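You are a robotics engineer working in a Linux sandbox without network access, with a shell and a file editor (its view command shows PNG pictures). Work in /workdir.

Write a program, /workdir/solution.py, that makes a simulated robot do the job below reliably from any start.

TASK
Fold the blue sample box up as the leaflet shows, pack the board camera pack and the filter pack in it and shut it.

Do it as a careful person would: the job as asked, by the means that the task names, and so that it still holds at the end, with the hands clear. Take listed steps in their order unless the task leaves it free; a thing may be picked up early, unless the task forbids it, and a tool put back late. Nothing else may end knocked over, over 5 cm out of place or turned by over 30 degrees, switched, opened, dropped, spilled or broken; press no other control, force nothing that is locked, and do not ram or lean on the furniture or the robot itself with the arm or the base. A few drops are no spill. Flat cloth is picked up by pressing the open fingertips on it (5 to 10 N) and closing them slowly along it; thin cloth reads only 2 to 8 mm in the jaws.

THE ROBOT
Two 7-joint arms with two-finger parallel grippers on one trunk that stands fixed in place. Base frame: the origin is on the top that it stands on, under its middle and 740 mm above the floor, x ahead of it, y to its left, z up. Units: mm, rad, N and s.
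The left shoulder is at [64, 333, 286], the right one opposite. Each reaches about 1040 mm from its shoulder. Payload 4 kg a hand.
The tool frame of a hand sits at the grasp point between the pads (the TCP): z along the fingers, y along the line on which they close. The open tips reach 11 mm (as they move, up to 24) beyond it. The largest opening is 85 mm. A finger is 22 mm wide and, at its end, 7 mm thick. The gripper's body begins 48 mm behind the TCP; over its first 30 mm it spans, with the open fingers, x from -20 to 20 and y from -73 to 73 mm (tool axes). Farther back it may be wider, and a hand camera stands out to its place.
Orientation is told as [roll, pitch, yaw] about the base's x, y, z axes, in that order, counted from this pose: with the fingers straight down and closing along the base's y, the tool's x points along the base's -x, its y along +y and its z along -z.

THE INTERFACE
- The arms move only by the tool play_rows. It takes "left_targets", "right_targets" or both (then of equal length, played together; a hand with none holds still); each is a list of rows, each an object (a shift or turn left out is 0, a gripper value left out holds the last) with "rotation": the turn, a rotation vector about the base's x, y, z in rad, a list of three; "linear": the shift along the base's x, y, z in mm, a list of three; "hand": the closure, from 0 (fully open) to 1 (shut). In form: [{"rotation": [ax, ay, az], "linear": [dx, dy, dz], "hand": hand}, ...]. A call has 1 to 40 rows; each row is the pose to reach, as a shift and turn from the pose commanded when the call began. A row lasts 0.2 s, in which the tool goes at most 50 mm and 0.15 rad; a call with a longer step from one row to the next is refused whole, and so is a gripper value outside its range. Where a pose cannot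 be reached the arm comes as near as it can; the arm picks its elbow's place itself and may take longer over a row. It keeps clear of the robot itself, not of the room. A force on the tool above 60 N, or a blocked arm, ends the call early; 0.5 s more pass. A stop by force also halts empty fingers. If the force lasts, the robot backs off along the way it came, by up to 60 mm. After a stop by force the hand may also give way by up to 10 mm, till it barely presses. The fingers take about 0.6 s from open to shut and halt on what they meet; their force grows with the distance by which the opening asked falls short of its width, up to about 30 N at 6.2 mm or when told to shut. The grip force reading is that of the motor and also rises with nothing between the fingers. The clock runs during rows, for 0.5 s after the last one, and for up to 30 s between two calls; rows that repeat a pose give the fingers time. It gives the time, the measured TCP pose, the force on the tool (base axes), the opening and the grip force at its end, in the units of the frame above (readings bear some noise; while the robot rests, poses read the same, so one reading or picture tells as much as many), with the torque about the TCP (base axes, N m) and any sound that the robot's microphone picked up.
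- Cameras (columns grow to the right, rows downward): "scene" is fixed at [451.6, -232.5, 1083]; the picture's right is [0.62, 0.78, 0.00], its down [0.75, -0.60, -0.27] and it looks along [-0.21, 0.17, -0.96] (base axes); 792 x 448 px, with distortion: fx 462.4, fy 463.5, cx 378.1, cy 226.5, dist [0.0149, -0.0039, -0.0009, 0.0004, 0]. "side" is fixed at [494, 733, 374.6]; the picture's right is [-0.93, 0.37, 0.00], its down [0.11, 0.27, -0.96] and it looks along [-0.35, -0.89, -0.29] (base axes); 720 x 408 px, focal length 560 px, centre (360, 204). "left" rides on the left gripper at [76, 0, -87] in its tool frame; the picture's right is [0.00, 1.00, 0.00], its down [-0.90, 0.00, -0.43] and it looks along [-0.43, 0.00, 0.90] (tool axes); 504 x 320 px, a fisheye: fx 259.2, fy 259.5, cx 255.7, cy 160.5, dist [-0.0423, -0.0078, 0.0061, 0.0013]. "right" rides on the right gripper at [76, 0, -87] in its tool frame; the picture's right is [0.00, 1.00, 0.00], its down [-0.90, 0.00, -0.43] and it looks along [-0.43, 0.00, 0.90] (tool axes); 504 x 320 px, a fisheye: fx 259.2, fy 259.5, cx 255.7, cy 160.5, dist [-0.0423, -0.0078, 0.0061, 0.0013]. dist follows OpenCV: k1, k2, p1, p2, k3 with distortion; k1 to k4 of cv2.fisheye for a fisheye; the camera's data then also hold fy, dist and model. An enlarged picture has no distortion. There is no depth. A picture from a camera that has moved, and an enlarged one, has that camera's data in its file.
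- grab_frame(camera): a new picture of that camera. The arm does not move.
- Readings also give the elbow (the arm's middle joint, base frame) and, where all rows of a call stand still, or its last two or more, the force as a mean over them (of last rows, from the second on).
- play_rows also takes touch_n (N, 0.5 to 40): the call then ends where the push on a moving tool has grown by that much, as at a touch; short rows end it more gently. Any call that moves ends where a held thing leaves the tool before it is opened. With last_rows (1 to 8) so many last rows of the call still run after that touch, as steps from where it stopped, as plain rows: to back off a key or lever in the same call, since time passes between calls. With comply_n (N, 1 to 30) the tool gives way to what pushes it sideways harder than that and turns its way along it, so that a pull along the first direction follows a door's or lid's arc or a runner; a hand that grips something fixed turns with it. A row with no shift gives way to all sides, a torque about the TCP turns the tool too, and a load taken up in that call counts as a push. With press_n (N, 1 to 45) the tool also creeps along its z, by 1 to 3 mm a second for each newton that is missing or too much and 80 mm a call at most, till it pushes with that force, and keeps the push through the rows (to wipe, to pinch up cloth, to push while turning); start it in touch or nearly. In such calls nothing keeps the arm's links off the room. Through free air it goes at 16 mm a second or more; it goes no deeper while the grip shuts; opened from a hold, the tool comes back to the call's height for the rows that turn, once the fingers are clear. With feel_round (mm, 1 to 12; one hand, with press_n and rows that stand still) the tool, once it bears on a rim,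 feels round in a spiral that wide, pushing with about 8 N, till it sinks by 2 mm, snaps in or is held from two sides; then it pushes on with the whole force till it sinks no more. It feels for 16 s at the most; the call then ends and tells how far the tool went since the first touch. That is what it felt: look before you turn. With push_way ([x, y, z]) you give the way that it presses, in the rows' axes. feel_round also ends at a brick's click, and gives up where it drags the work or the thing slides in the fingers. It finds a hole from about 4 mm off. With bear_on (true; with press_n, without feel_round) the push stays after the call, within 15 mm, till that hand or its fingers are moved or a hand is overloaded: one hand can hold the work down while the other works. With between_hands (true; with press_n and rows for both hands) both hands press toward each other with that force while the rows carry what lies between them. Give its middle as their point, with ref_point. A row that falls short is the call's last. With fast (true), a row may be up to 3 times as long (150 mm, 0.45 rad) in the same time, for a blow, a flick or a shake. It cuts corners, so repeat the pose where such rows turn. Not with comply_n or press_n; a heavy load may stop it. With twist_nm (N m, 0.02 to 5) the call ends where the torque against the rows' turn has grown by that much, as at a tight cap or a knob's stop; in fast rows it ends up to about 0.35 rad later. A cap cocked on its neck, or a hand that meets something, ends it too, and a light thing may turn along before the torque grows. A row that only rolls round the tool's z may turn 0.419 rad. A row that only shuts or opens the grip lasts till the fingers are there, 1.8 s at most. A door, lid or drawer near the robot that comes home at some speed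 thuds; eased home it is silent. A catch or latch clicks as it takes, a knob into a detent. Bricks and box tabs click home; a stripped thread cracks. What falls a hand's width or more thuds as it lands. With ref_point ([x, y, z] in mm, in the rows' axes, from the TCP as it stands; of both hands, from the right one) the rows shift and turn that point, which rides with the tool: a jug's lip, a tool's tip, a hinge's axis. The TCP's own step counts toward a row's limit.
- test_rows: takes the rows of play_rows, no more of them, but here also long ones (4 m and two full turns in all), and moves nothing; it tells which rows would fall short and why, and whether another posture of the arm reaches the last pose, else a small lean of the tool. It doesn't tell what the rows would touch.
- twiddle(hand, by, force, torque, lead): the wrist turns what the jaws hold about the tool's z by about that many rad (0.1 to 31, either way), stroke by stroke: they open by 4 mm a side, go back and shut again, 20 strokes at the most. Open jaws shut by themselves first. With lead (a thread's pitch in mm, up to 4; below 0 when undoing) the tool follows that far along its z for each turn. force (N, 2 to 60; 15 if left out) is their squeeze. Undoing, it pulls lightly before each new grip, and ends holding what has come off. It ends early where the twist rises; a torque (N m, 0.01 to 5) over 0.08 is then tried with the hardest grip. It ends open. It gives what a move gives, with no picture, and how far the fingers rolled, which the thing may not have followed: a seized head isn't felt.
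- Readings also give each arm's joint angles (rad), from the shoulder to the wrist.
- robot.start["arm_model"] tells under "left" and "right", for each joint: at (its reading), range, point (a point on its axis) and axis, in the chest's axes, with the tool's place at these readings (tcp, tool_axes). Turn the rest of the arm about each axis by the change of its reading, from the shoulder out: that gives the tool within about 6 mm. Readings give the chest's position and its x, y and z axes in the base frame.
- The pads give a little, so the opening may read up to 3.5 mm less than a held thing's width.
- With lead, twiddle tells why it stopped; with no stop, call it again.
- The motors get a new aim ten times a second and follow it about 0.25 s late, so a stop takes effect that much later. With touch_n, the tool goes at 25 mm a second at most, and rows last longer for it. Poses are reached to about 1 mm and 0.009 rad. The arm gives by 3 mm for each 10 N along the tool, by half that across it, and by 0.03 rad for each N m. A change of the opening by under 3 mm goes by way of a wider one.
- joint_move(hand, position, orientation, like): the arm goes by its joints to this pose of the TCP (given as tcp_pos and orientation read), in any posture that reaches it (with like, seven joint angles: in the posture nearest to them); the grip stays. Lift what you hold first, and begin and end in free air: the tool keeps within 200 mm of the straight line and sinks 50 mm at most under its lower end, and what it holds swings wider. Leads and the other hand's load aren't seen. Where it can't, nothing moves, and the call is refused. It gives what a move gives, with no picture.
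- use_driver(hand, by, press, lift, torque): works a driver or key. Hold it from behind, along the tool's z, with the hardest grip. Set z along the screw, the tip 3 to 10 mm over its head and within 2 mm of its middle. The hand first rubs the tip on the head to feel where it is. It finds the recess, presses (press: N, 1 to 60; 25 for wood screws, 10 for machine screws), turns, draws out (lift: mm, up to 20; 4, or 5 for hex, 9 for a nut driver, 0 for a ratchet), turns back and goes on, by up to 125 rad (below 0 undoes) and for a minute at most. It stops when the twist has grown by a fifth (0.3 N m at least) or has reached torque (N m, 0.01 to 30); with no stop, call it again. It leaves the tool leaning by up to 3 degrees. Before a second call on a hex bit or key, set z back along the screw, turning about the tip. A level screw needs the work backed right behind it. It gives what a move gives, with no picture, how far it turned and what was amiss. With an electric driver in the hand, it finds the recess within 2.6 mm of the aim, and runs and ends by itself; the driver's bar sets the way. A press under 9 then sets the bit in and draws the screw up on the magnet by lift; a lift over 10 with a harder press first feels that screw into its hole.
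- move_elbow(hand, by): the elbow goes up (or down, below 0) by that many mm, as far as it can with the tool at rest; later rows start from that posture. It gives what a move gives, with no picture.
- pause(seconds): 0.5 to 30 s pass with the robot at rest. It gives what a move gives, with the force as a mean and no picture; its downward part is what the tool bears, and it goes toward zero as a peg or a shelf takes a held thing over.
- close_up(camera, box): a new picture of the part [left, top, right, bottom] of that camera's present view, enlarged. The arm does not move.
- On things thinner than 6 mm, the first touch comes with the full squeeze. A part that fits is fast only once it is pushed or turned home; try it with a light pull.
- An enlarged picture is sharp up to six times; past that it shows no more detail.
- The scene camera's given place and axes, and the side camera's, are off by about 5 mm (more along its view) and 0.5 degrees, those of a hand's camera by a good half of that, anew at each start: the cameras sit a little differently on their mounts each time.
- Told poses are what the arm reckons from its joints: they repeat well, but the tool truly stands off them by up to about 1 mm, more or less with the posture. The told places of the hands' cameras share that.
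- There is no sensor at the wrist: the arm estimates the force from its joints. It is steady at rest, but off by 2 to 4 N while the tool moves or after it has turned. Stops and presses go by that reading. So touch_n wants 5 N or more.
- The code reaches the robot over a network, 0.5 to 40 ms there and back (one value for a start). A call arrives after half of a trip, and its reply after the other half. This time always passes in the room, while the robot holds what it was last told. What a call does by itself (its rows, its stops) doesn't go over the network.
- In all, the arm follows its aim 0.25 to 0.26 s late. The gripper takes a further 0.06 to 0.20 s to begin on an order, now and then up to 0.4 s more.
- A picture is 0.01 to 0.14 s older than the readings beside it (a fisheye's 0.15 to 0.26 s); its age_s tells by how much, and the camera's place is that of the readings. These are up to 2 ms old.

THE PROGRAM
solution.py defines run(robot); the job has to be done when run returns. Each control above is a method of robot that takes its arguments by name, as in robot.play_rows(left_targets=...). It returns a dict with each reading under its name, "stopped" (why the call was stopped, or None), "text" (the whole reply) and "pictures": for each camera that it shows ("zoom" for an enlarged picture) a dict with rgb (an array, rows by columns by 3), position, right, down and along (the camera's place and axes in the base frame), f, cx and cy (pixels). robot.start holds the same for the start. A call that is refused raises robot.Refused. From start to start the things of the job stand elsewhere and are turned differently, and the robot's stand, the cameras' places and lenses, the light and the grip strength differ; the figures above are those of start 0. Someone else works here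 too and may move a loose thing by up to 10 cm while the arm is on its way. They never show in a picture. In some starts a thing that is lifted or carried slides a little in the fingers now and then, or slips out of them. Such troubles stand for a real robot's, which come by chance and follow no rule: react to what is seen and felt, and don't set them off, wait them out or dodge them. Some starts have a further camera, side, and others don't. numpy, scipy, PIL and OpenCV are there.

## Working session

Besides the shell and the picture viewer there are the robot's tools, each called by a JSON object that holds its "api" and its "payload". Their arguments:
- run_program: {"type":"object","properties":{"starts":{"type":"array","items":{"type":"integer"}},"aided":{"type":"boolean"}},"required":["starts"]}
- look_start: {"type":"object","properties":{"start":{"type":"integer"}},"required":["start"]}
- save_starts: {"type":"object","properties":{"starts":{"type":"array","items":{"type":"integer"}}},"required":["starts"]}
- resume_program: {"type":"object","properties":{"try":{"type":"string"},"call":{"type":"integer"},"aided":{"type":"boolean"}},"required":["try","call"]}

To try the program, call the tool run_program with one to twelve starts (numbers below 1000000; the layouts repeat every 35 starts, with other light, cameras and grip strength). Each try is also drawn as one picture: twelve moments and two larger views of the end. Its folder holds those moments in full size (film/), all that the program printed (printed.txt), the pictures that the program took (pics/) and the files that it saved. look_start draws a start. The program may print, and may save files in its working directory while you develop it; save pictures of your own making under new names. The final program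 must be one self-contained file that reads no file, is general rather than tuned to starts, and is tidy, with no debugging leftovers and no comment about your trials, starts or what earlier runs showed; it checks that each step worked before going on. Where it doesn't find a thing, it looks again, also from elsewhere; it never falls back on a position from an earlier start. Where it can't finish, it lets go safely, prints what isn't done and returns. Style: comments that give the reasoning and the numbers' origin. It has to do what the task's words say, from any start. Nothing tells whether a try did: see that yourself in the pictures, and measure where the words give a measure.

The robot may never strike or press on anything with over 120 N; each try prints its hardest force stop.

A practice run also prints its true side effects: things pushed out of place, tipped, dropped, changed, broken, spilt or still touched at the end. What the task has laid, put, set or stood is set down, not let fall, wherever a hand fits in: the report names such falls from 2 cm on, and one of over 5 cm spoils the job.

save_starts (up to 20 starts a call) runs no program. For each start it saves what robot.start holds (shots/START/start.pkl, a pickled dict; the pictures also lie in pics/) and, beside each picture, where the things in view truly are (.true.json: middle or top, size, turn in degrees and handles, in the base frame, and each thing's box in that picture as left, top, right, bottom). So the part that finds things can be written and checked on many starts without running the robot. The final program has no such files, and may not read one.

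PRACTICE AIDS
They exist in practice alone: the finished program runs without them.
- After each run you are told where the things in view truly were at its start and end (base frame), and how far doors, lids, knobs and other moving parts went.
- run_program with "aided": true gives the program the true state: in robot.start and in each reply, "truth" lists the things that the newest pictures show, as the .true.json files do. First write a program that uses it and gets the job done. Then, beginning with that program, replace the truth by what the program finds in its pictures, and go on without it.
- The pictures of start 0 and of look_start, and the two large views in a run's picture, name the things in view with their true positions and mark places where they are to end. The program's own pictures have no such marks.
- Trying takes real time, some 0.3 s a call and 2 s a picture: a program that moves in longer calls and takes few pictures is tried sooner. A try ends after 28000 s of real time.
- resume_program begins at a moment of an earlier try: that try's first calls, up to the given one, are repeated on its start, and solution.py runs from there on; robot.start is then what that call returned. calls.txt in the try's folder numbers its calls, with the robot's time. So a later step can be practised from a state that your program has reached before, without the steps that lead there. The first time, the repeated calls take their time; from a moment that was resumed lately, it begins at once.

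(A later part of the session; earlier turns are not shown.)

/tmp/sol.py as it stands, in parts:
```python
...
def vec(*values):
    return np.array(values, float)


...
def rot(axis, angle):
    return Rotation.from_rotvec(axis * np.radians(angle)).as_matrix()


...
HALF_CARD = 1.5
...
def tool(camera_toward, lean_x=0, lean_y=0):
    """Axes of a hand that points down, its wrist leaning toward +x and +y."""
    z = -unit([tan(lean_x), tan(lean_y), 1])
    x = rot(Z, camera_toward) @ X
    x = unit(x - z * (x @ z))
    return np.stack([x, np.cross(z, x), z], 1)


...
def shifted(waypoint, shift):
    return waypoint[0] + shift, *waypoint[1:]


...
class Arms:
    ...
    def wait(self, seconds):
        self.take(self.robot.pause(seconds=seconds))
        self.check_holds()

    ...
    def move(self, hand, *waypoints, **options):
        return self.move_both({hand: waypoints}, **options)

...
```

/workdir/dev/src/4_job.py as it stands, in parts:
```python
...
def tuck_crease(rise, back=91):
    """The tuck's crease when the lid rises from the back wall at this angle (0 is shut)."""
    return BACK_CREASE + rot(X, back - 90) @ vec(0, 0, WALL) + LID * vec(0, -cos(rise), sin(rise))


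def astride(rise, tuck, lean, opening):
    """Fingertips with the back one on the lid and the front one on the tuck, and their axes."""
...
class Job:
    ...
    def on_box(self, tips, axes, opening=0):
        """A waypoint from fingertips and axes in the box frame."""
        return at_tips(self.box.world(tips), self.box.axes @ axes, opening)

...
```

```bash
cd /workdir/dev; cat src/5_fold.py; cat dbg.py; cat b.sh p.sh q.sh t.sh ed.py
```

```text
    # ---- step 2 of the leaflet: front and back wall

    def wall_push(self, crease, flat, angles, axes, length=WALL, overlap=15):
        way = [behind(crease, flat, angle, length, overlap, axes) for angle in angles]
        return [self.on_box(vec(*tips[:2], max(tips[2], 1)), axes) for tips in way]

    def lift_front_edge(self, preload):
        """No finger gets under flat card, but a pad that bears on its edge lifts it by friction."""
        # Tilted by 3.5, the inner finger clears the card while the outer one is on the table.
        arms, axes = self.arms, rot(X, 3.5) @ tool(0)
        pad = rot(X, 3.5) @ vec(0, OPEN / 2, 0)     # from the outer pad to the jaws' middle
        outside = self.on_box(vec(45, -122, 8) + pad, axes, OPEN)
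        arms.move("left", shifted(outside, 70 * Z), outside)
        arms.touch("left", -14 * Z, "the table", force=5)
        if not arms.shift("left", self.box.axes @ (11 * Y), touch_n=6, speed=10):
            return                      # the edge stands off the table already
        arms.shift("left", self.box.axes @ (preload * Y))
        edge = self.box.local(arms.here("left")[0]) + tip_length(OPEN) * axes[:, 2] - pad
        crease = vec(45, 0, 0) + FRONT_CREASE
        arms.move("left", *[self.on_box(crease + rot(X, -angle) @ (edge - crease) + pad, axes, OPEN)
                            for angle in (11, 22, 33, 45)], speed=150)
        arms.shift("left", self.box.axes @ vec(0, -30, 0))

    def raise_front(self, preload):
        """The right hand holds the floor down; the left ends up holding the front wall."""
        arms, axes, crease = self.arms, tool(0), vec(62, 0, 0) + FRONT_CREASE
        self.hover("left")
        holder = tool(180, -12, -10)
        self.pin("right", (-32, 28, 5), holder, 42, self.on_box(vec(-50, 15, 90), holder))
        self.folds["front"] = 45
        self.lift_front_edge(preload)
        arms.move("left", self.on_box(vec(62, -128, 50), axes), self.on_box(vec(62, -128, 1), axes))
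        arms.move("left", *self.wall_push(crease, -Y, range(5, 131, 9), axes), speed=90)
        arms.wait(3)
        top = crease + vec(0, -4, 85)
        arms.move("left", *self.wall_push(crease, -Y, range(120, 59, -15), axes),
                  self.on_box(top - 36 * Y, axes), self.on_box(top, axes, 60))
        arms.move("left", (*self.on_box(crease + 35 * Z, axes)[:2], 60))
        self.grasp_wall("left", Y)
        arms.shift("right", 60 * Z)

    def swung(self, angle, radius=2 * HALF_DEPTH):
        """The left hand on the front wall, with the floor swung up about the back crease."""
        crease = BACK_CREASE + 62 * X + rot(X, -angle) @ (-radius * Y)
        lean = rot(X, -min(angle, 20))  # more would bring the wrist to the mast
        return self.on_box(crease + lean @ (35 * Z), lean @ tool(0))

    def crease_back(self):
        """Crease the back wall by swinging the floor up while the lid's side is held down."""
        arms, axes = self.arms, tool(180, 0, 8)
        self.carry("left", Place(262, 0, 90))
        # Held by the back wall at first, so that the lid's own crease stays whole and stiff.
        self.pin("right", (-70, 105, 3), axes, 15, self.on_box(vec(-70, 105, 70), axes))
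        arms.move("left", *[self.swung(angle) for angle in range(5, 86, 5)], speed=80)
        arms.move("left", *[self.swung(angle) for angle in range(80, 49, -5)], speed=120)
        axes = tool(180)
        arms.shift("right", 30 * Z)
        arms.move("right", self.on_box(vec(-110, 110, 90), axes))
        # Past upright there is no room there, and the hand holds the lid's wing instead.
        self.box = Place(300, 25, 90)
        arms.move_both({"left": [self.swung(50)], "right": [self.on_box(vec(-105, 150, 70), axes)]},
                       speed=80)
        self.pin("right", (-100, 178, 3), axes, 15, self.on_box(vec(-100, 178, 50), axes))
        arms.move("left", *[self.swung(angle, 107.5) for angle in range(56, 123, 6)], speed=80)
        arms.wait(5)
        arms.move("left", *[self.swung(angle) for angle in range(116, 73, -6)], speed=120)
        arms.move("right", self.on_box(vec(-108, 182, 60), axes),
                  *[self.on_box(tips, tool(195, 0, -12)) for tips in ((-125, 165, 140), (-235, -20, 150))])
        # As the floor comes down the lid rises, and its end, 220 from the crease, has to
        # pass in front of the mast's foot (60 from its axis, 117 high).
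        way = []
        for angle in (74, *range(70, -1, -5)):
            self.box = Place(np.interp(angle, (0, 10, 20, 30, 40), (250, 285, 312, 330, 342)), 0, 90)
            way.append(self.swung(angle))
        arms.move("left", *way, speed=100)
        self.carry("left", WALL_PLACE)
        self.folds.update(front=90, back=60)

    def stand_front_wall(self):
        """The swing has opened the front crease.  A tilt of the hand sets it to over 50 again."""
        arms, crease = self.arms, vec(62, 0, 0) + FRONT_CREASE

        def push(angles):
            """The wrist keeps back from a leaflet at first, and from the mast at the end."""
            return [self.wall_push(FRONT_CREASE + 30 * X, -Y, [angle],
                                   tool(0, 0, np.interp(angle, (50, 120), (8, -6))))[0]
                    for angle in angles]

        held = arms.here("left")
        arms.move("left", *[turned(held, self.box.world(crease), rot(self.box.axes @ X, -angle))
                            for angle in (8, 16, 24)])
        arms.wait(4)
        self.let_go("left", OPEN, 50)
        start = push([36])[0]
        arms.move("left", shifted(start, 70 * Z), shifted(start, 60 * Z), start)
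        arms.move("left", *push(range(50, 131, 10)), speed=120)
        arms.move("left", *push(range(134, 159, 4)), speed=40)
        arms.wait(6)
        way = push(range(140, 69, -10))
        arms.move("left", *way, shifted(way[-1], 70 * Z), speed=120)
        self.folds["front"] = 87

    def stand_back_wall(self):
        """Push the lid over by its wing, then follow it down to the wall and press that."""
        arms, passing = self.arms, tool(-22, -10)

        def push(angles, x=97, length=154, overlap=20):
            """Close to the robot the hand is turned, or the last joint would meet its stop."""
            return [self.wall_push(BACK_CREASE + x * X, Y, [angle],
                                   tool(np.interp(angle, (80, 110), (-22, 0)), 0, 8), length, overlap)[0]
                    for angle in angles]

        arms.move("left", self.on_box(vec(125, -40, 150), passing), self.on_box(vec(125, 165, 150), passing),
                  shifted(push([46])[0], self.box.axes @ vec(12, 4, 20)))
        arms.move("left", *push(range(46, 119, 6)), *push([122], 55, 150), *push([125], 30, WALL + 4, 15),
                  speed=100)
        arms.move("left", *push(range(130, 159, 4), 30, WALL + 4, 15), speed=40)
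        arms.wait(6)
        arms.move("left", *push([140, 125], 30, WALL + 4, 15), *push([122], 55, 150),
                  *push([110, 95, 78]), speed=120)
        arms.move("left", self.on_box(vec(130, 100, 160), passing), self.on_box(vec(140, -40, 170), passing))
        self.folds["back"] = 86

    def stand_walls(self):
        axes = side_tool(-1, 0, 10, -22)
        self.pin("right", (-195, 0, 5), axes, 30, self.on_box(vec(-195, 0, 90), axes))
        self.stand_front_wall()
        self.stand_back_wall()

    # ---- step 3: the ears

    def hold_front(self, side, x=46, lean=20):
        """Leaning outward, the hand leaves the middle and the other side free."""
        hand = HAND[side]
        grip = (*self.on_box(vec(side * x, -HALF_DEPTH, 35), side_tool(side, 0, lean))[:2], 45)
        self.arms.move(hand, backed(grip, 80), grip)
        self.grasp_wall(hand, Y)

    def fold_ear(self, side, end):
        """end is 1 for the back wall's ear and -1 for the front wall's."""
        arms, hand = self.arms, HAND[side]

        def push(angle, shift=(0, 0, 0)):
            radius, z, *leaning = interpolate(EAR_PUSH[end], angle)
            axes = side_tool(side, *leaning)
            along = vec(side * cos(angle), -end * sin(angle), 0)
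            normal = vec(side * sin(angle), end * cos(angle), 0)
            # A finger that leans over the ear meets its top edge, not its face.
            over = max(0, normal @ axes[:, 2]) / -axes[2, 2] * (np.interp(radius, (36, 48), (56, 46)) - z)
            tips = vec(side * EAR_CREASE, end * HALF_DEPTH, z) + radius * along
            return self.on_box(tips + (finger_offset(normal, axes) + over) * normal + shift, axes)

        if end > 0:
            arms.move(hand, push(-16, (side * 60, -60, 90)), push(-16, (side * 30, 12, 0)),
                      push(-16, (0, 12, 0)))
        else:
            arms.move(hand, push(-16, (0, -8, 70)), push(-16, (0, -8, 0)))
        arms.move(hand, *[push(angle) for angle in np.linspace(-16, 150, 17)], speed=80)
        arms.wait(6)
        way = [push(angle) for angle in np.linspace(135, 70, 6)]
        arms.move(hand, *way, backed(way[-1], 80), speed=120)
        self.folds["back ear" if end > 0 else "front ear", side] = 88

    def nudge_back_wall(self, side):
        """Folding the ears leaves the back wall leaning back; a push on the wing rights it."""
        def straddle(y, x=115, z=131):
            return self.on_box(vec(side * x, y, z), side_tool(side, 0), OPEN)

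        hand = HAND[side]
        self.arms.move(hand, straddle(-40, 130, 170), straddle(70, 125, 165), straddle(70))
        # The back finger, 42 behind the middle, takes the lid to 99.
        self.arms.move(hand, straddle(-8), speed=80)
        self.arms.wait(1)
        self.arms.move(hand, straddle(40), straddle(40, 125, 170), straddle(-40, 130, 180), speed=120)

    # ---- steps 4 and 5: the side walls

    def crease_side(self, hand, side):
        """Tip the box onto its side flap, which afterwards stands off the table."""
        held, pivot = self.arms.here(hand), self.box.world(side * HALF_LENGTH * X)
        way = [turned(held, pivot, rot(self.box.axes @ Y, side * angle)) for angle in range(0, 46, 5)]
        self.arms.move(hand, *way[1:], speed=100)
        self.arms.wait(4)
        self.arms.move(hand, *way[-2::-1], speed=100)
        self.folds["outer", side] = 20

    def roll_side(self, side):
        """Open jaws raise the flap and roll it over the ears: the inner finger does the pushing."""
        arms, hand, axes = self.arms, HAND[side], side_tool(side, -90, 0, -14)

        def inner_finger(x, z, opening=50, told=None):
            tips = vec(side * (x + 7 + opening / 2), -4, z)
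            return *self.on_box(tips, axes, opening)[:2], told or opening

        arms.move(hand, inner_finger(235, 130), inner_finger(235, 10))
        # The flap is 131 long; the finger meets its end 15 above its tip.
        arms.move(hand, *[inner_finger(89.5 + 131 * cos(angle), max(8, 131 * sin(angle) - 15))
                          for angle in range(10, 91, 10)], speed=120)
        # The ears stop the outer wall, and the inner wall bends over about the rim.
        arms.move(hand, *[inner_finger(88 - radius * sin(angle) + 1.5 * cos(angle),
                                       63 + radius * cos(angle) + 1.5 * sin(angle))
                          for angle, radius in zip(range(10, 91, 10), np.linspace(52.7, 50, 9))], speed=60)
        # Down on its free edge, then the jaws shut on both walls till they lie together.
        arms.move(hand, inner_finger(36, 55), inner_finger(36, 32),
                  *[inner_finger(84 - opening, 30, opening) for opening in range(45, 14, -5)], speed=40)
        arms.move(hand, *[inner_finger(72.5, 30, 11)] * 3, *[inner_finger(72.5, 30, 11, 8)] * 3)
        arms.set_jaws(hand, 24)

    def seat_side(self, side):
        """A press on the rim sends the two tabs into their slots.  Returns the rim's height."""
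        arms, hand, axes = self.arms, HAND[side], side_tool(side, -90, 0, -14)
        arms.move(hand, (*self.on_box(vec(side * 83, 0, 80), axes)[:2], None))
        arms.move(hand, self.on_box(vec(side * 83, 0, 74), axes))
        arms.touch(hand, -14 * Z, "the side wall", force=5)
        arms.shift(hand, -6 * Z, speed=15)
        height = arms.pose(hand)[0][2] + tip_length(0) * axes[2, 2] - 11 * sin(14)
        arms.shift(hand, 30 * Z)
        self.folds.update({(name, side): 90 for name in ("outer", "rim", "inner")}, front=90)
        return height

    def hold_side(self, side, y=-8, lean=14):
        hand = HAND[side]
        grip = (*self.on_box(vec(side * 84.75, y, 33), side_tool(side, -90, 0, -lean))[:2], 30)
        self.arms.move(hand, backed(grip, 55), grip)
        self.grasp_wall(hand, X)

    def fold_side(self, side):
        holder, clicks = HAND[-side], self.arms.clicks
        self.measure(HAND[side])
        self.rest(HAND[side])
        self.crease_side(holder, side)
        self.roll_side(side)
        self.seat_side(side)
        self.hold_side(side)
        if self.arms.clicks < clicks + 2:
            raise Trouble("the tabs of a side wall did not click home")
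        self.let_go(holder)

    # ---- packing

    def lay_in(self, hand, pack, quarter, x):
        """Carry the held pack low to the box, over its side wall and down onto its floor."""
        arms = self.arms
        yaw = self.box.yaw - 90 - 90 * quarter
        beside = Place(*self.box.world(vec(np.sign(pack.place.middle[1]) * 190, 5, 0))[:2], yaw)
        goal = Place(*self.box.world(vec(x, 5, 0))[:2], yaw)
        way, pack.place = self.carrying_way(hand, pack, beside, quarter, 20), None
        way += [(*self.pack_grip(pack, place, quarter, 20, z)[:2], None)
                for place, z in ((beside, RIM + 16), (goal, RIM + 16))]
        arms.move(hand, *way, speed=150)
        if arms.shift(hand, -(RIM + 3) * Z, touch_n=7):
            arms.move(hand, *way[:-4:-1])
            self.set_down(hand, 22, 25)
            raise Trouble(f"the {pack.name} met the box")
        self.set_down(hand, 18, 8)
        pack.place = goal

    def slide_pack(self, hand, side):
        """The hand's links allow it only 21 from the middle, so the first pack is pushed on to 41."""
        arms, axes = self.arms, tool(-90, 0, -20)
        arms.move(hand, backed(arms.here(hand), 35))
        arms.set_jaws(hand, 0)
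        arms.move(hand, *[self.on_box(vec(side * x, 0, z), axes)
                          for x, z in ((-15, 42), (-15, 11))], speed=100)
        arms.move(hand, *[self.on_box(vec(side * x, 0, 11), axes) for x in (10, 10, 5)], speed=40)

    def pack_one(self, pack, first):
        grips, failed = [(0, 20), (2, 20)], []
        for _ in range(6):
            if pack.place is None:
                self.seek(pack)
            beside = self.box.world(vec(np.sign(pack.place.middle[1]) * 190, 5, 0))[:2]
            plan = self.plan_pick(pack, [beside], grips, failed)
            if plan is None:
                self.put_aside(pack)
                failed = []
                continue
            hand, quarter = plan[:2]
            self.rest(*[other for other in SHOULDER if other != hand])
            try:
                self.pick(hand, pack, quarter, 20)
                self.lay_in(hand, pack, quarter, 21 if first else -21)
                if first:
                    self.slide_pack(hand, 1)
                self.arms.move(hand, backed(self.arms.here(hand), 110))
                return hand
            except Trouble as trouble:
                print("Trying again:", trouble)
                if "cannot reach" in str(trouble):
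                    failed.append((hand, quarter, 20))
                self.withdraw(hand)
        raise Trouble(f"the {pack.name} could not be packed")

    def pack_box(self):
        self.measure(*SHOULDER)
        for pack in self.packs:
            hand = self.pack_one(pack, pack is self.packs[0])
            self.measure(hand)

    # ---- step 6: wings and tuck

    def fold_wing(self, side):
        """A whole crease is stiffer than the lid's hold, so the jaws break it; a push does the rest."""
        arms, hand = self.arms, HAND[side]

        def grip(angle, up=0, opening=None):
            turn = rot(Z, -side * angle)
            tips = vec(side * WING_CREASE, 56, 118 + up) + turn @ (side * 38 * X)
            return *self.on_box(tips, turn @ side_tool(side, 0))[:2], opening

        def push(angle, shift=(0, 0, 0)):
            radius, z, *leaning = interpolate(WING_PUSH, angle)
            axes = side_tool(side, *leaning)
            # The back wall has 4 degrees of play either way, and the push takes it up.
            lid = rot(X, np.interp(angle, (70, 110), (1, -7)))
            along = lid @ vec(side * cos(angle), -sin(angle), 0)
            normal = lid @ vec(side * sin(angle), cos(angle), 0)
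            tips = BACK_CREASE + side * WING_CREASE * X + lid @ ((WALL + z) * Z) + radius * along
            return self.on_box(tips + finger_offset(normal, axes) * normal + shift, axes)

        arms.move(hand, grip(0, 120, 45), grip(0))
        arms.grasp(hand, 1.5, 6, "a wing")
        arms.move(hand, *[grip(angle) for angle in (*range(10, 101, 10), 100, 100, 100, 100)])
        arms.move(hand, *[grip(angle) for angle in range(90, 49, -10)])
        self.let_go(hand, 25, 60)
        arms.move(hand, push(20, (side * 15, 0, 60)), push(20))
        arms.move(hand, *[push(angle) for angle in np.linspace(30, 158, 14)], speed=70)
        arms.wait(6)
        way = [push(angle) for angle in np.linspace(143, 70, 6)]
        arms.move(hand, *way, backed(way[-1], 60), speed=120)
        self.folds["wing", side] = 92

    def crease_tuck(self):
        """The jaws break the tuck's crease; tilting farther would take the wrist too far out."""
        arms = self.arms

        def grip(angle, reach=24, opening=None):
            turn = rot(X, angle - 4)
            tips = tuck_crease(94, 86) - 50 * X + turn @ (reach * Z)
            return *self.on_box(tips, turn @ tool(180))[:2], opening

        arms.move("right", self.on_box(vec(-170, 0, 260), tool(180), 60), grip(0, 85), grip(0))
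        arms.grasp("right", 1.5, 6, "the tuck")
        arms.move("right", *[grip(angle) for angle in range(8, 65, 8)])
        arms.wait(4)
        arms.move("right", *[grip(angle) for angle in (56, 48, 40)])
        self.let_go("right", 25, 65)
        self.folds["tuck"] = 40

    # ---- step 7: shutting the lid

    def press_rim(self, side):
        """Two fingertips on the rim's outer half hold the box and leave the wing room to enter."""
        hand, axes = HAND[side], side_tool(side, 0, 21)
        seat = self.on_box(vec(side * 93, -18, RIM + 8), axes, 44)
        self.arms.move(hand, self.on_box(vec(side * 135, -60, 130), side_tool(side, -45, 10, -10), 44),
                       shifted(seat, self.box.axes @ vec(side * 30, 0, 50)), seat)
        self.arms.touch(hand, -18 * Z, "the rim", force=5)
        self.arms.press(hand, 17, self.box.axes @ vec(-side * .19, 0, -1))

    def shut_lid(self):
        """The open jaws sit astride the corner of lid and tuck and steer the tuck in."""
        arms, x, upright = self.arms, -35 * X, tool(180)

        def over_corner(y, z):
            return self.on_box(tuck_crease(89) + x + vec(0, y, z), upright, 50)

        def on_corner(rise, tuck, lean):
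            tips, axes = astride(rise, tuck, lean, 34)
            return self.on_box(tips + x, axes, 34)

        def on_lid(rise, lean, opening):
            tips = tuck_crease(rise, 90) + rot(X, -rise) @ vec(0, 28, HALF_CARD)
            return self.on_box(tips + x + rot(X, lean) @ (-opening / 2 * Y), rot(X, lean) @ upright, opening)

        # The front finger folds the tuck down while the lid is still upright and stiff.
        arms.move("right", over_corner(0, 90), over_corner(42, 75), over_corner(42, 20))
        arms.move("right", over_corner(-2, 16), over_corner(-2, -10), speed=50)
        arms.move("right", *[on_corner(*state) for state in np.linspace((86, 112, 0), (42, 118, 16), 10)],
                  speed=45)
        # Folded by 118, the tuck's end passes inside the front wall.
        arms.move("right", *[on_corner(*state) for state in np.linspace((38, 118, 20), (23, 112, 30), 4)],
                  speed=40)
        arms.move("right", on_lid(22, 15, 38), *[on_lid(rise, 0, 44) for rise in (20, 14, 8, 3)], speed=40)
        arms.touch("right", -12 * Z, "the lid come home", force=8)
        arms.wait(3)
        height = arms.pose("right")[0][2] - tip_length(44)
        arms.shift("right", 60 * Z)
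        self.folds.update({"back": 90, "lid": 90, "tuck": 90, ("wing", 1): 90, ("wing", -1): 90})
        return height

    # ---- the whole job

    def get_ready(self):
        self.take_posture()
        self.survey()
        self.clear_table()

    def front_wall_up(self):
        self.raise_front(6)

    def walls_up(self):
        self.measure("right")
        self.stand_walls()

    def left_ears(self):
        self.hover("left")
        self.hold_front(1, 38, 12)
        self.arms.shift("right", 110 * Z)
        self.carry("left", WORK_PLACE)
        self.measure("right")
        for end in (1, -1):
            self.fold_ear(-1, end)
        self.nudge_back_wall(-1)

    def right_ears(self):
        self.let_go("left", 45)
        self.hover(*SHOULDER)
        self.hold_front(-1)
        self.measure("left")
        for end in (1, -1):
            self.fold_ear(1, end)
        self.nudge_back_wall(1)

    def right_side(self):
        self.fold_side(1)

    def left_side(self):
        self.fold_side(-1)
        self.let_go("right")

    def wings(self):
        for side in (1, -1):
            self.hover(HAND[-side])
            self.hold_side(-side, -25, 18)
            if HAND[side] in self.arms.holds:
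                self.let_go(HAND[side])
            self.carry(HAND[-side], Place(265, -side * 40, 90))
            self.measure(HAND[side])
            self.fold_wing(side)

    def tuck(self):
        self.carry("left", Place(250, 40, 90))
        self.crease_tuck()
        self.carry("left", Place(265, 40, 90))

    def shut(self):
        self.let_go("left", distance=60)
        self.press_rim(1)
        self.measure("right")
        self.shut_lid()
        self.arms.shift("left", self.box.axes @ vec(30, 0, 80))
        self.measure(*SHOULDER)
        self.rest(*SHOULDER)

    def steps(self):
        return [self.get_ready, self.square_up, self.front_wall_up, self.crease_back, self.walls_up,
                self.left_ears, self.right_ears, self.right_side, self.left_side, self.pack_box,
                self.wings, self.tuck, self.shut]


def run(robot):
    job = Job(robot)
    for step in job.steps():
        step()


# ======================= development hooks =======================
import pickle,traceback,glob
np.set_printoptions(precision=1,suppress=True,linewidth=200)
SHN={'front wall':'F','back wall':'B','right front ear':'rfe','left front ear':'lfe','right back ear':'rbe','left back ear':'lbe','right outer wall':'ro','right wall top':'rt','right inner wall':'ri','left outer wall':'lo','left wall top':'lt','left inner wall':'li','lid':'L','right lid wing':'rw','left lid wing':'lw','tuck flap':'T'}
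def fm(v,n=0): return '('+' '.join(f'{x:.{n}f}' for x in v)+')'
class Proxy:
    def __init__(s,r): s._r=r;s.n=0;s.start=r.start;s.Refused=r.Refused;s.last=r.start;s.fmax=0;s.log=open('trace.txt','w');s.jl=open('joints.txt','w');s.where=''
    def __getattr__(s,k):
        def f(**kw):
            o=getattr(s._r,k)(**kw);s.n+=1;s.last={**s.last,**o}
            ex=[l for l in o['text'].split('\n') if any(w in l for w in('out of reach','stopped','heard')) and 'as much as was asked' not in l]
            if ex: print(f'   [{s.n}] >>',' | '.join(ex)[:230])
            st=[x.name+':'+str(x.lineno) for x in traceback.extract_stack()[:-1] if x.name not in('f','g','play','move','move_both','run','<module>','<listcomp>')][-3:]
            s.log.write(f"{s.n} {k} {'/'.join(st)} {s.state(True)}\n");s.log.flush()
            s.jl.write(f"{s.n} {st[-1].split(':')[0] if st else ''}/{st[0].split(':')[0] if st else ''} "+' '.join(h[0].upper()+fm(np.degrees(s.last[h+'_joint angles']))+'e'+fm(s.last[h+'_elbow']) for h in('left','right'))+'\n');s.jl.flush()
            return o
        return f
    def truth(s): return {t['name'].replace('blue sample box ',''):t for t in s.last.get('truth',[])}
    def state(s,hands=False):
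        T=s.truth();b=T.get('blue sample box');o=s.last;t=f"t={o['time_s']:.0f} "
        if hands:
            for h in('left','right'): t+=f"{h[0].upper()}{fm(o[h+'_tcp_pos'])} F{fm(o[h+'_ft_force'])} o{o[h+'_opening']:.0f} "
        if b: t+=f"box{fm(b['centre'])}{b['yaw']:.0f},{b['tilt']:.0f} "
        return t+' '.join(f"{v}={T[k]['now']:.0f}" for k,v in SHN.items() if k in T and abs(T[k]['now'])>=1)
def hook(name,after):
    old=getattr(Job,name)
    def g(self,*a,**k):
        r=old(self,*a,**k);after(self,r,*a,**k);return r
    setattr(Job,name,g)
_fit=fit_box;FIRM=[0]
def fit_box(*a,**k):
    r=_fit(*a,**k);FIRM[0]=r[1];return r
def _loc(j,r,views,calibrate=False):
    p=j.robot;b=p.truth().get('blue sample box');e=fm(j.box.numbers()-vec(*b['centre'][:2],b['yaw']),1) if b else ''
    pickle.dump((p.n,[(v.camera,v.mount) for v in views],j.box.numbers(),j.folds,b),open(f'loc{p.n:03d}.pkl','wb'))
    print(f'  [{p.n}] locate {r} {fm(j.box.numbers(),1)} err{e} f{FIRM[0]:.0f}')
hook('locate',_loc)
def _spot(j,r,pack,*a):
    t=j.robot.truth().get(pack.name)
    print(f'  [{j.robot.n}] spot {pack.name[:6]} {r}',fm(pack.place.numbers()) if r else '',(fm(t['centre']),t['yaw']) if t else '')
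hook('spot',_spot)
for _n in('seat_side','shut_lid'): hook(_n,lambda j,r,*a,_n=_n:print(f'  {_n} {r:.1f}'))
def run(robot):
    p=Proxy(robot);job=Job(p);steps=job.steps();names=[s.__name__ for s in steps];i0=0;t0=time.time()
    if RESUME:
        d=glob.glob(f'/workdir/runs/{RESUME[0]}*')[0];i0=names.index(RESUME[1])
        S=pickle.load(open(glob.glob(d+f'/**/st_{RESUME[1]}.pkl',recursive=True)[0],'rb'))
        p.n=S['n'];job.box=S['box'] is not None and Place(*S['box']);job.folds=S['folds'];job.mounts=S['mounts'];job.leaflet_ahead=S['la']
        for k,q in zip(job.packs,S['packs']): k.place=None if q is None else Place(*q)
        job.arms.aim,job.arms.holds,job.arms.pressing=S['aim'],S['holds'],S['pressing'];job.__dict__.update(S.get('more',{}))
    for st in steps[i0:]:
        pickle.dump(dict(n=p.n,box=job.box.numbers() if job.box else None,folds=job.folds,mounts=job.mounts,la=job.leaflet_ahead,packs=[k.place.numbers() if k.place else None for k in job.packs],aim=job.arms.aim,holds=job.arms.holds,pressing=job.arms.pressing,more=dict(walls_held=job.walls_held)),open(f'st_{st.__name__}.pkl','wb'))
        if st.__name__==STOP: break
        print(f'[{p.n}] == {st.__name__} real{time.time()-t0:.0f} {p.state()}')
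        try: st()
        except Exception as e:
            print('FAILED',repr(e),[x.name+':'+str(x.lineno) for x in traceback.extract_tb(e.__traceback__)]);break
    job.look('scene');print(f'[{p.n}] END real{time.time()-t0:.0f}',p.state(True));print(' '*3000)
#!/bin/bash
# b.sh [STOP] [run stage] : dev build ; b.sh final : plain build
cd /workdir/dev
if [ "$1" = final ]; then cat src/*.py > /workdir/solution.py; exit; fi
R=None; [ -n "$2" ] && R="('$2','$3')"
( cat src/*.py dbg.py; [ -f extra.py ] && cat extra.py; echo "STOP='$1';RESUME=$R" ) > /workdir/solution.py; python3 -m py_compile /workdir/solution.py
#!/bin/bash
# print last n runs
for d in $(ls -d /workdir/runs/* | sort -V | tail -${1:-1}); do echo "== $d"; grep -v '^ *$' $d/printed.txt | cut -c1-${2:-220}; done; date
#!/bin/bash
./p.sh ${1:-1} 200 | sed -E 's/ (F=90|F=89|[lr][fb]e=(90|89)|[lr]o=(90|89)|[lr]t=8.|[lr]i=9.)//g'
#!/bin/bash
# t.sh from to [run] : trace lines
d=$(ls -d /workdir/runs/${3}* | sort -V | tail -1)
awk -v a=$1 -v b=$2 '$1>=a && $1<=b' $d/trace.txt | sed -E 's/play_rows //; s/_run_code:88\///; s/:[0-9]+//g; s/ t=[0-9]+//' | cut -c1-${W:-200}
def sub(f,*pairs):
    p=f'/workdir/dev/src/{f}.py';s=open(p).read()
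    for a,b in zip(pairs[::2],pairs[1::2]):
        assert s.count(a)==1,(s.count(a),a);s=s.replace(a,b)
    open(p,'w').write(s)
```

```bash
cd /workdir/dev; cat > /tmp/e.py <<'EOF'
from ed import sub
s=open('src/5_fold.py').read()
a=s.index("        arms, x, upright = self.arms, -35 * X, tool(180)")
b=s.index("        # Folded by 118, the tuck's end")
new='''        arms, x, upright, jaws = self.arms, -35 * X, tool(180), 39

        def on_tuck(tuck):
            """Short of square it is the outer edge of the finger's end, 7 thick, that bears."""
            edge = 7 * (tuck < 90)
            pad = tuck_crease(89) + rot(X, tuck) @ vec(0, HALF_CARD, 41 + edge) + edge * Y
            return self.on_box(pad + x + jaws / 2 * Y, upright, jaws)

        def on_corner(rise, tuck, lean):
            tips, axes = astride(rise, tuck, lean, jaws)
            return self.on_box(tips + x, axes, jaws)

        def on_lid(rise, lean):
            tips = tuck_crease(rise, 90) + rot(X, -rise) @ vec(0, 28, HALF_CARD)
            return self.on_box(tips + x + rot(X, lean) @ (-22 * Y), rot(X, lean) @ upright, 44)

        # The front finger folds the tuck down while the lid is still upright and stiff.  It
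        # must never slide toward the tuck's end, or its friction would pull the lid along.
        start = shifted(on_tuck(35), self.box.axes @ (42 * Y))
        arms.move("right", shifted(on_tuck(35), 55 * Z), shifted(start, 40 * Z), start)
        arms.move("right", *[on_tuck(tuck) for tuck in np.linspace(35, 118, 10)], speed=50)
        arms.wait(3)
        arms.move("right", *[on_corner(*state) for state in np.linspace((86, 118, 0), (42, 118, 16), 10)],
                  speed=45)
'''
s=s[:a]+new+s[b:]
s=s.replace("on_lid(22, 15, 38), *[on_lid(rise, 0, 44) for","on_lid(22, 15), *[on_lid(rise, 0) for")
open('src/5_fold.py','w').write(s)
EOF
PYTHONPATH=. python3 /tmp/e.py; W=230 ./t.sh 300 335 040; ./b.sh "" 040 shut
```

```text
300 wings/fold_wing L(297 125 56) F(-2 -0 -2) o10 R(266 -100 179) F(2 2 -1) o0 box(265 40 2)90,0 F=90 B=87 rfe=90 rbe=90 ro=90 rt=80 ri=100 lo=90 lt=81 L=-1 rw=95 lw=95
301 tuck/carry L(284 125 56) F(1 0 -1) o10 R(266 -99 180) F(2 1 -2) o0 box(252 40 2)90,0 F=90 B=87 rfe=90 rbe=90 ro=90 rt=80 ri=100 lo=90 lt=81 L=-1 rw=95 lw=95
302 tuck/crease_tuck L(284 125 55) F(0 0 -2) o10 R(181 -10 214) F(0 3 -1) o60 box(252 40 2)90,0 F=90 B=87 rfe=90 rbe=90 ro=90 rt=80 ri=100 lt=81 L=-1 rw=95 lw=95
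303 crease_tuck/grasp/set_jaws L(284 125 55) F(0 -1 -2) o10 R(181 -10 214) F(0 2 -2) o3 box(252 40 2)90,0 F=90 B=87 rfe=90 rbe=90 ro=90 rt=80 ri=100 lt=81 L=-2 rw=95 lw=95 T=1
304 tuck/crease_tuck L(284 125 55) F(-3 -0 -1) o10 R(227 -10 191) F(3 0 1) o3 box(251 40 2)90,0 F=90 B=87 rfe=90 rbe=90 ro=90 rt=80 ri=100 lt=81 L=-1 rw=95 lw=95 T=64
305 pause tuck/crease_tuck/wait L(284 125 55) F(-3 0 -1) o10 R(227 -10 191) F(3 1 1) o3 box(251 40 2)90,0 F=90 B=87 rfe=90 rbe=90 ro=90 rt=80 ri=100 lt=81 L=-1 rw=95 lw=95 T=64
306 tuck/crease_tuck L(284 125 55) F(-1 1 -1) o10 R(214 -10 205) F(3 0 -2) o3 box(252 40 2)90,0 F=90 B=87 rfe=90 rbe=90 ro=90 rt=80 ri=100 lt=81 L=-2 rw=95 lw=95 T=41
307 crease_tuck/let_go/set_jaws L(284 125 55) F(-2 -0 -1) o10 R(214 -10 205) F(1 1 -2) o25 box(252 40 2)90,0 F=90 B=87 rfe=90 rbe=90 ro=90 rt=80 ri=100 lt=81 L=-1 rw=95 lw=95 T=35
308 tuck/crease_tuck/let_go L(284 125 55) F(-2 0 -2) o10 R(251 -11 259) F(0 2 -2) o25 box(252 40 2)90,0 F=90 B=87 rfe=90 rbe=90 ro=90 rt=80 ri=100 li=98 L=-1 rw=95 lw=95 T=35
309 tuck/carry L(300 125 56) F(-3 -1 -1) o10 R(251 -10 258) F(-0 2 -1) o25 box(267 40 2)90,0 F=90 B=87 rfe=90 rbe=90 ro=90 rt=80 ri=100 li=98 L=-1 rw=95 lw=95 T=35
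310 shut/let_go/set_jaws L(299 125 56) F(-2 -1 -1) o35 R(251 -10 258) F(-0 3 -2) o25 box(267 40 2)90,0 F=90 B=87 rfe=90 rbe=90 ro=90 rt=80 ri=100 li=98 L=-1 rw=95 lw=95 T=35
311 shut/let_go L(317 124 113) F(-1 -1 -1) o35 R(251 -10 258) F(-0 2 -1) o25 box(267 40 2)90,0 F=90 B=87 rfe=90 rbe=90 ro=90 rt=80 ri=100 lt=81 L=-1 rw=95 lw=95 T=35
312 shut/press_rim L(283 141 92) F(-1 -1 -0) o44 R(251 -11 258) F(0 1 -1) o25 box(267 40 2)90,0 F=90 B=87 rfe=90 rbe=90 ro=90 rt=80 ri=100 lt=81 L=-1 rw=95 lw=95 T=35
313 press_rim/touch/shift L(283 141 82) F(1 1 1) o44 R(251 -10 258) F(1 1 -1) o25 box(267 40 2)90,0 F=90 B=87 rfe=90 rbe=90 ro=90 rt=80 ri=100 lt=81 L=-1 rw=95 lw=95 T=35
314 shut/press_rim/press L(283 141 81) F(0 2 15) o44 R(251 -10 258) F(0 1 -1) o25 box(268 39 2)90,0 F=90 B=87 rfe=90 rbe=90 ro=90 rt=80 ri=100 lt=81 L=-1 rw=95 lw=95 T=35
315 measure/hover/wait_at L(284 141 81) F(-1 4 16) o45 R(320 -150 245) F(-0 2 -1) o84 box(268 39 2)90,0 F=90 B=87 rfe=90 rbe=90 ro=90 rt=80 ri=100 lt=81 L=-1 rw=95 lw=95 T=35
316 move_elbow hover/wait_at/raise_elbow L(284 141 81) F(-1 4 16) o45 R(320 -150 244) F(-1 2 -1) o84 box(268 39 2)90,0 F=90 B=87 rfe=90 rbe=90 ro=90 rt=80 ri=100 lt=81 L=-1 rw=95 lw=95 T=35
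317 grab_frame shut/measure/look L(284 141 81) F(-1 4 16) o45 R(320 -150 244) F(-1 2 -1) o84 box(268 39 2)90,0 F=90 B=87 rfe=90 rbe=90 ro=90 rt=80 ri=100 lt=81 L=-1 rw=95 lw=95 T=35
318 shut/shut_lid L(284 141 81) F(-1 4 16) o45 R(175 3 208) F(1 2 0) o50 box(268 39 2)90,0 F=90 B=87 rfe=90 rbe=90 ro=90 rt=80 ri=100 lt=81 L=-1 rw=95 lw=95 T=35
319 shut/shut_lid L(284 141 81) F(-1 4 16) o45 R(221 4 182) F(2 3 6) o50 box(268 39 2)90,0 F=90 B=88 rfe=90 rbe=90 ro=90 rt=80 ri=100 lt=81 L=12 rw=95 lw=95 T=95
320 shut/shut_lid L(284 140 81) F(-1 4 15) o45 R(295 4 133) F(4 1 4) o35 box(268 39 2)90,0 F=90 rfe=90 rbe=90 ro=90 rt=80 ri=100 lt=81 li=98 L=58 rw=95 lw=95 T=97
321 shut/shut_lid L(284 140 81) F(-1 4 15) o45 R(314 3 106) F(5 1 2) o35 box(267 39 2)89,0 F=90 rfe=90 lfe=90 rbe=90 ro=90 rt=80 ri=100 lt=81 L=75 rw=95 lw=95 T=84
322 shut/shut_lid L(284 140 81) F(-1 4 15) o45 R(310 3 99) F(-6 -2 20) o47 box(267 39 2)89,0 F=90 rfe=90 lfe=90 rbe=90 ro=90 rt=80 ri=100 lt=81 L=80 rw=95 lw=95 T=53
323 shut_lid/touch/shift L(284 140 80) F(-0 4 15) o45 R(308 4 98) F(1 -1 4) o46 box(270 38 2)91,0 F=90 rfe=90 lfe=90 rbe=90 ro=90 rt=80 ri=100 lt=81 L=78 rw=95 lw=95 T=58
324 pause shut/shut_lid/wait L(284 140 80) F(-1 5 16) o45 R(308 4 98) F(-0 -1 4) o45 box(270 38 2)91,0 F=90 rfe=90 lfe=90 rbe=90 ro=90 rt=80 ri=100 lt=81 L=78 rw=96 lw=95 T=56
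325 shut/shut_lid/shift L(284 140 80) F(-1 5 16) o45 R(307 4 156) F(-0 -1 -2) o44 box(270 38 2)91,0 F=90 B=89 rfe=90 rbe=90 ro=90 rt=80 ri=100 lt=81 L=46 rw=95 lw=95 T=53
326 shut/shift/ease L(284 140 86) F(0 0 -3) o44 R(307 4 156) F(-0 -1 -1) o44 box(270 38 2)91,0 F=90 B=89 rfe=90 rbe=90 ro=90 rt=80 ri=100 lt=81 L=46 rw=95 lw=95 T=53
327 shut/shift L(284 170 160) F(2 -0 -3) o44 R(307 4 156) F(-0 -1 -0) o44 box(270 38 2)91,0 F=90 rfe=90 lfe=90 ro=90 rt=80 ri=100 lt=81 li=98 L=46 rw=95 lw=95 T=53
328 measure/hover/wait_at L(319 150 245) F(-0 1 -2) o85 R(320 -150 245) F(-2 -0 -0) o85 box(270 38 2)91,0 rfe=90 lfe=90 rbe=90 ro=90 rt=80 ri=100 lo=90 lt=81 L=46 rw=95 lw=95 T=53
329 move_elbow hover/wait_at/raise_elbow L(319 150 245) F(-0 1 -2) o85 R(320 -150 245) F(-1 -0 -0) o85 box(270 38 2)91,0 rfe=90 lfe=90 rbe=90 ro=90 rt=80 ri=100 lo=90 lt=81 L=46 rw=95 lw=95 T=53
330 grab_frame shut/measure/look L(319 150 245) F(-0 1 -2) o85 R(320 -150 245) F(-1 -0 -0) o85 box(270 38 2)91,0 rfe=90 lfe=90 rbe=90 ro=90 rt=80 ri=100 lo=90 lt=81 L=46 rw=95 lw=95 T=53
331 grab_frame shut/measure/look L(319 150 245) F(-0 1 -2) o85 R(320 -150 245) F(-1 -0 -0) o85 box(270 38 2)91,0 rfe=90 lfe=90 rbe=90 ro=90 rt=80 ri=100 lo=90 lt=81 L=46 rw=95 lw=95 T=53
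332 shut/rest/wait_at L(360 420 245) F(-2 -0 0) o85 R(360 -420 245) F(-2 -1 -0) o85 box(270 38 2)91,0 rfe=90 lfe=90 rbe=90 ro=90 rt=80 ri=100 lo=90 lt=81 L=46 rw=95 lw=95 T=53
333 grab_frame _run_module_as_main/look L(360 420 245) F(-2 -0 0) o85 R(360 -420 245) F(-2 -1 -0) o85 box(270 38 2)91,0 rfe=90 lfe=90 rbe=90 ro=90 rt=80 ri=100 lo=90 lt=81 L=46 rw=95 lw=95 T=53
```

{"api": "resume_program", "payload": {"try": "040_start32", "call": 309, "aided": true}}

```text
start 32: the program ran to its end; ended at 649 s after 5 calls; force stops 0; side effects: sb camera on the floor; picture: runs/041_start32/film.png
truly, at the start (base frame, mm): blue sample box middle [251.0, -30.0, 2.0], turned 104.0 degrees; board camera pack middle [208.0, -333.0, 10.0], turned -120.0 degrees; blue sample box inside top [247.0, -31.0, 3.0], turned 104.0 degrees; filter pack middle [81.0, 159.0, 9.0], turned 98.0 degrees; blue sample box front wall middle [333.0, -10.0, 2.0], turned to 0.0 degrees (shut 90.0, open 0.0); blue sample box right front ear middle [307.0, 95.0, 2.0], turned to -0.0 degrees (shut 90.0, open 0.0); blue sample box left front ear middle [357.0, -116.0, 2.0], turned to -0.0 degrees (shut 90.0, open 0.0)
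truly, at the end (base frame, mm): blue sample box middle [421.0, -41.0, -654.0], turned 110.0 degrees; board camera pack middle [516.0, 36.0, -730.0], turned 1.0 degrees; blue sample box inside top [425.0, -40.0, -652.0], turned 110.0 degrees; filter pack middle [245.0, 372.0, 9.0], turned 180.0 degrees
truly, parts that move: blue sample box front wall turns from 90 (shut) to 0 (open) degrees: 0 at the start, -10.4 to 145.9 on the way, 72.9 at the end; blue sample box right front ear turns from 90 (shut) to 0 (open) degrees: -0 at the start, -21.2 to 149.7 on the way, 87 at the end; blue sample box left front ear turns from 90 (shut) to 0 (open) degrees: -0 at the start, -21.2 to 147.2 on the way, 86.1 at the end; blue sample box left outer wall turns from 90 (shut) to 0 (open) degrees: 0.2 at the start, -1.8 to 0.4 on the way, -1.2 at the end; blue sample box left wall top turns from 90 (shut) to 0 (open) degrees: 0.1 at the start, -1.5 to 0.1 on the way, -1.4 at the end; blue sample box left inner wall turns from 90 (shut) to 0 (open) degrees: 0 at the start, -1.1 to 0.4 on the way, -1.1 at the end; blue sample box right outer wall turns from 90 (shut) to 0 (open) degrees: 0.1 at the start, -1.1 to 1.4 on the way, 0.4 at the end; blue sample box right wall top turns from 90 (shut) to 0 (open) degrees: -0.1 at the start, -0.1 to 1 on the way, 0.8 at the end
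```

```bash
cd /workdir/runs; ls 041_start32 040_start32 | head -60; head -5 040_start32/calls.txt | cut -c1-200; wc -l 040_start32/calls.txt 041_start32/calls.txt; cat 041_start32/printed.txt | grep -v '^ *$' | cut -c1-250
```

```text
040_start32:
calls.txt
film
film.png
joints.txt
loc090.pkl
loc094.pkl
loc121.pkl
loc142.pkl
loc157.pkl
loc179.pkl
loc204.pkl
loc255.pkl
loc267.pkl
loc272.pkl
loc290.pkl
loc317.pkl
loc331.pkl
pics
printed.txt
solution.py
st_crease_back.pkl
st_front_wall_up.pkl
st_left_ears.pkl
st_left_side.pkl
st_pack_box.pkl
st_right_ears.pkl
st_right_side.pkl
st_shut.pkl
st_tuck.pkl
st_walls_up.pkl
st_wings.pkl
trace.txt

041_start32:
calls.txt
film
film.png
joints.txt
pics
printed.txt
solution.py
st_shut.pkl
trace.txt
1 1.2 s play_rows
2 9.8 s joint_move
3 17.0 s joint_move
4 17.9 s play_rows
5 18.2 s grab_frame
  333 040_start32/calls.txt
  314 041_start32/calls.txt
  647 total
[309] == shut real0 t=642 box(421 -41 -654)110,128 
FAILED Trouble('the left hand did not feel the rim') ['run:1711', 'shut:1638', 'press_rim:1541', 'touch:665']
[314] END real9 t=649 L(286 140 105) F(-2 -2 -0) o44 R(250 -13 276) F(0 2 -2) o25 box(421 -41 -654)110,128 
```

View /workdir/runs/041_start32/film.png

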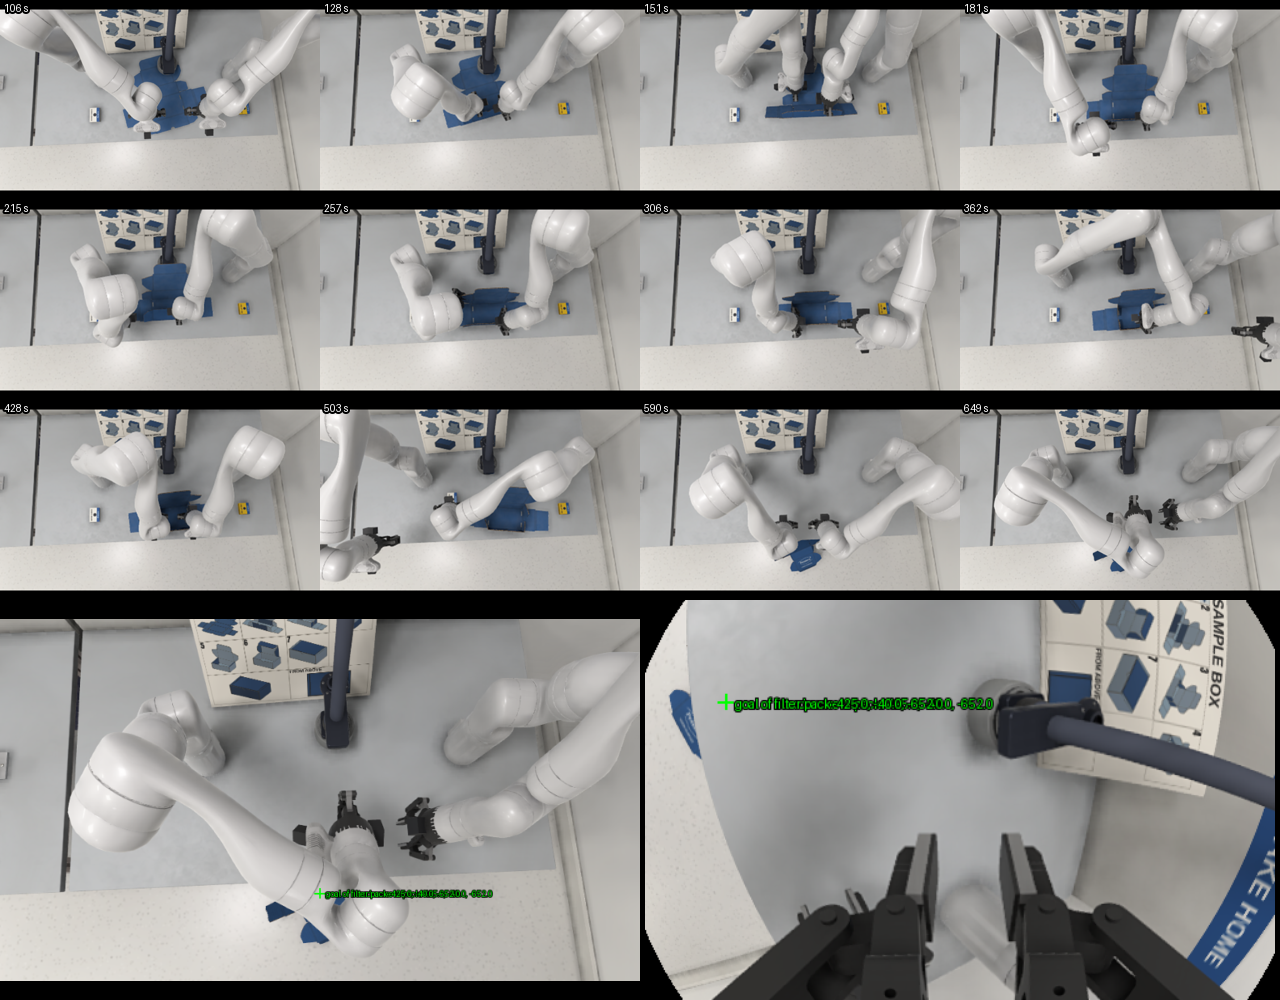

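```bash
cd /workdir/runs; paste 040_start32/calls.txt 041_start32/calls.txt | awk '{d=$2-$6; if (NR==1|| (d-p>0.5||p-d>0.5)) print $0, d; p=d}' | head -40
```

```text
1 1.2 s play_rows	1 1.2 s play_rows 0
89 181.8 s play_rows	89 181.0 s play_rows 0.8
94 186.5 s play_rows	94 186.5 s play_rows 0
129 286.9 s play_rows	129 288.2 s play_rows -1.3
176 391.7 s play_rows	176 391.6 s play_rows 0.1
182 402.3 s play_rows	182 401.6 s play_rows 0.7
185 411.6 s play_rows	185 411.5 s play_rows 0.1
186 414.7 s play_rows	186 414.0 s play_rows 0.7
199 432.3 s play_rows	199 431.6 s play_rows 0.7
202 436.1 s play_rows	202 434.9 s play_rows 1.2
206 439.3 s move_elbow	206 439.0 s move_elbow 0.3
212 453.9 s play_rows	212 452.8 s play_rows 1.1
213 457.3 s play_rows	213 454.4 s play_rows 2.9
214 460.6 s play_rows	214 456.9 s play_rows 3.7
215 461.4 s play_rows	215 458.2 s play_rows 3.2
231 484.3 s play_rows	231 481.5 s play_rows 2.8
238 500.4 s play_rows	238 498.1 s play_rows 2.3
246 519.4 s play_rows	246 515.6 s play_rows 3.8
261 543.3 s play_rows	261 539.0 s play_rows 4.3
265 550.7 s play_rows	265 545.7 s play_rows 5
266 552.9 s play_rows	266 547.3 s play_rows 5.6
277 575.4 s play_rows	277 568.9 s play_rows 6.5
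314 658.4 s play_rows	314 649.3 s grab_frame 9.1
315 661.5 s play_rows	 661.5
316 663.0 s move_elbow	 663
318 667.1 s play_rows	 667.1
319 669.2 s play_rows	 669.2
320 672.1 s play_rows	 672.1
321 674.0 s play_rows	 674
322 676.3 s play_rows	 676.3
323 677.4 s play_rows	 677.4
324 680.9 s pause	 680.9
325 682.4 s play_rows	 682.4
326 683.4 s play_rows	 683.4
327 684.6 s play_rows	 684.6
328 687.7 s play_rows	 687.7
329 688.9 s move_elbow	 688.9
332 691.9 s play_rows	 691.9
```

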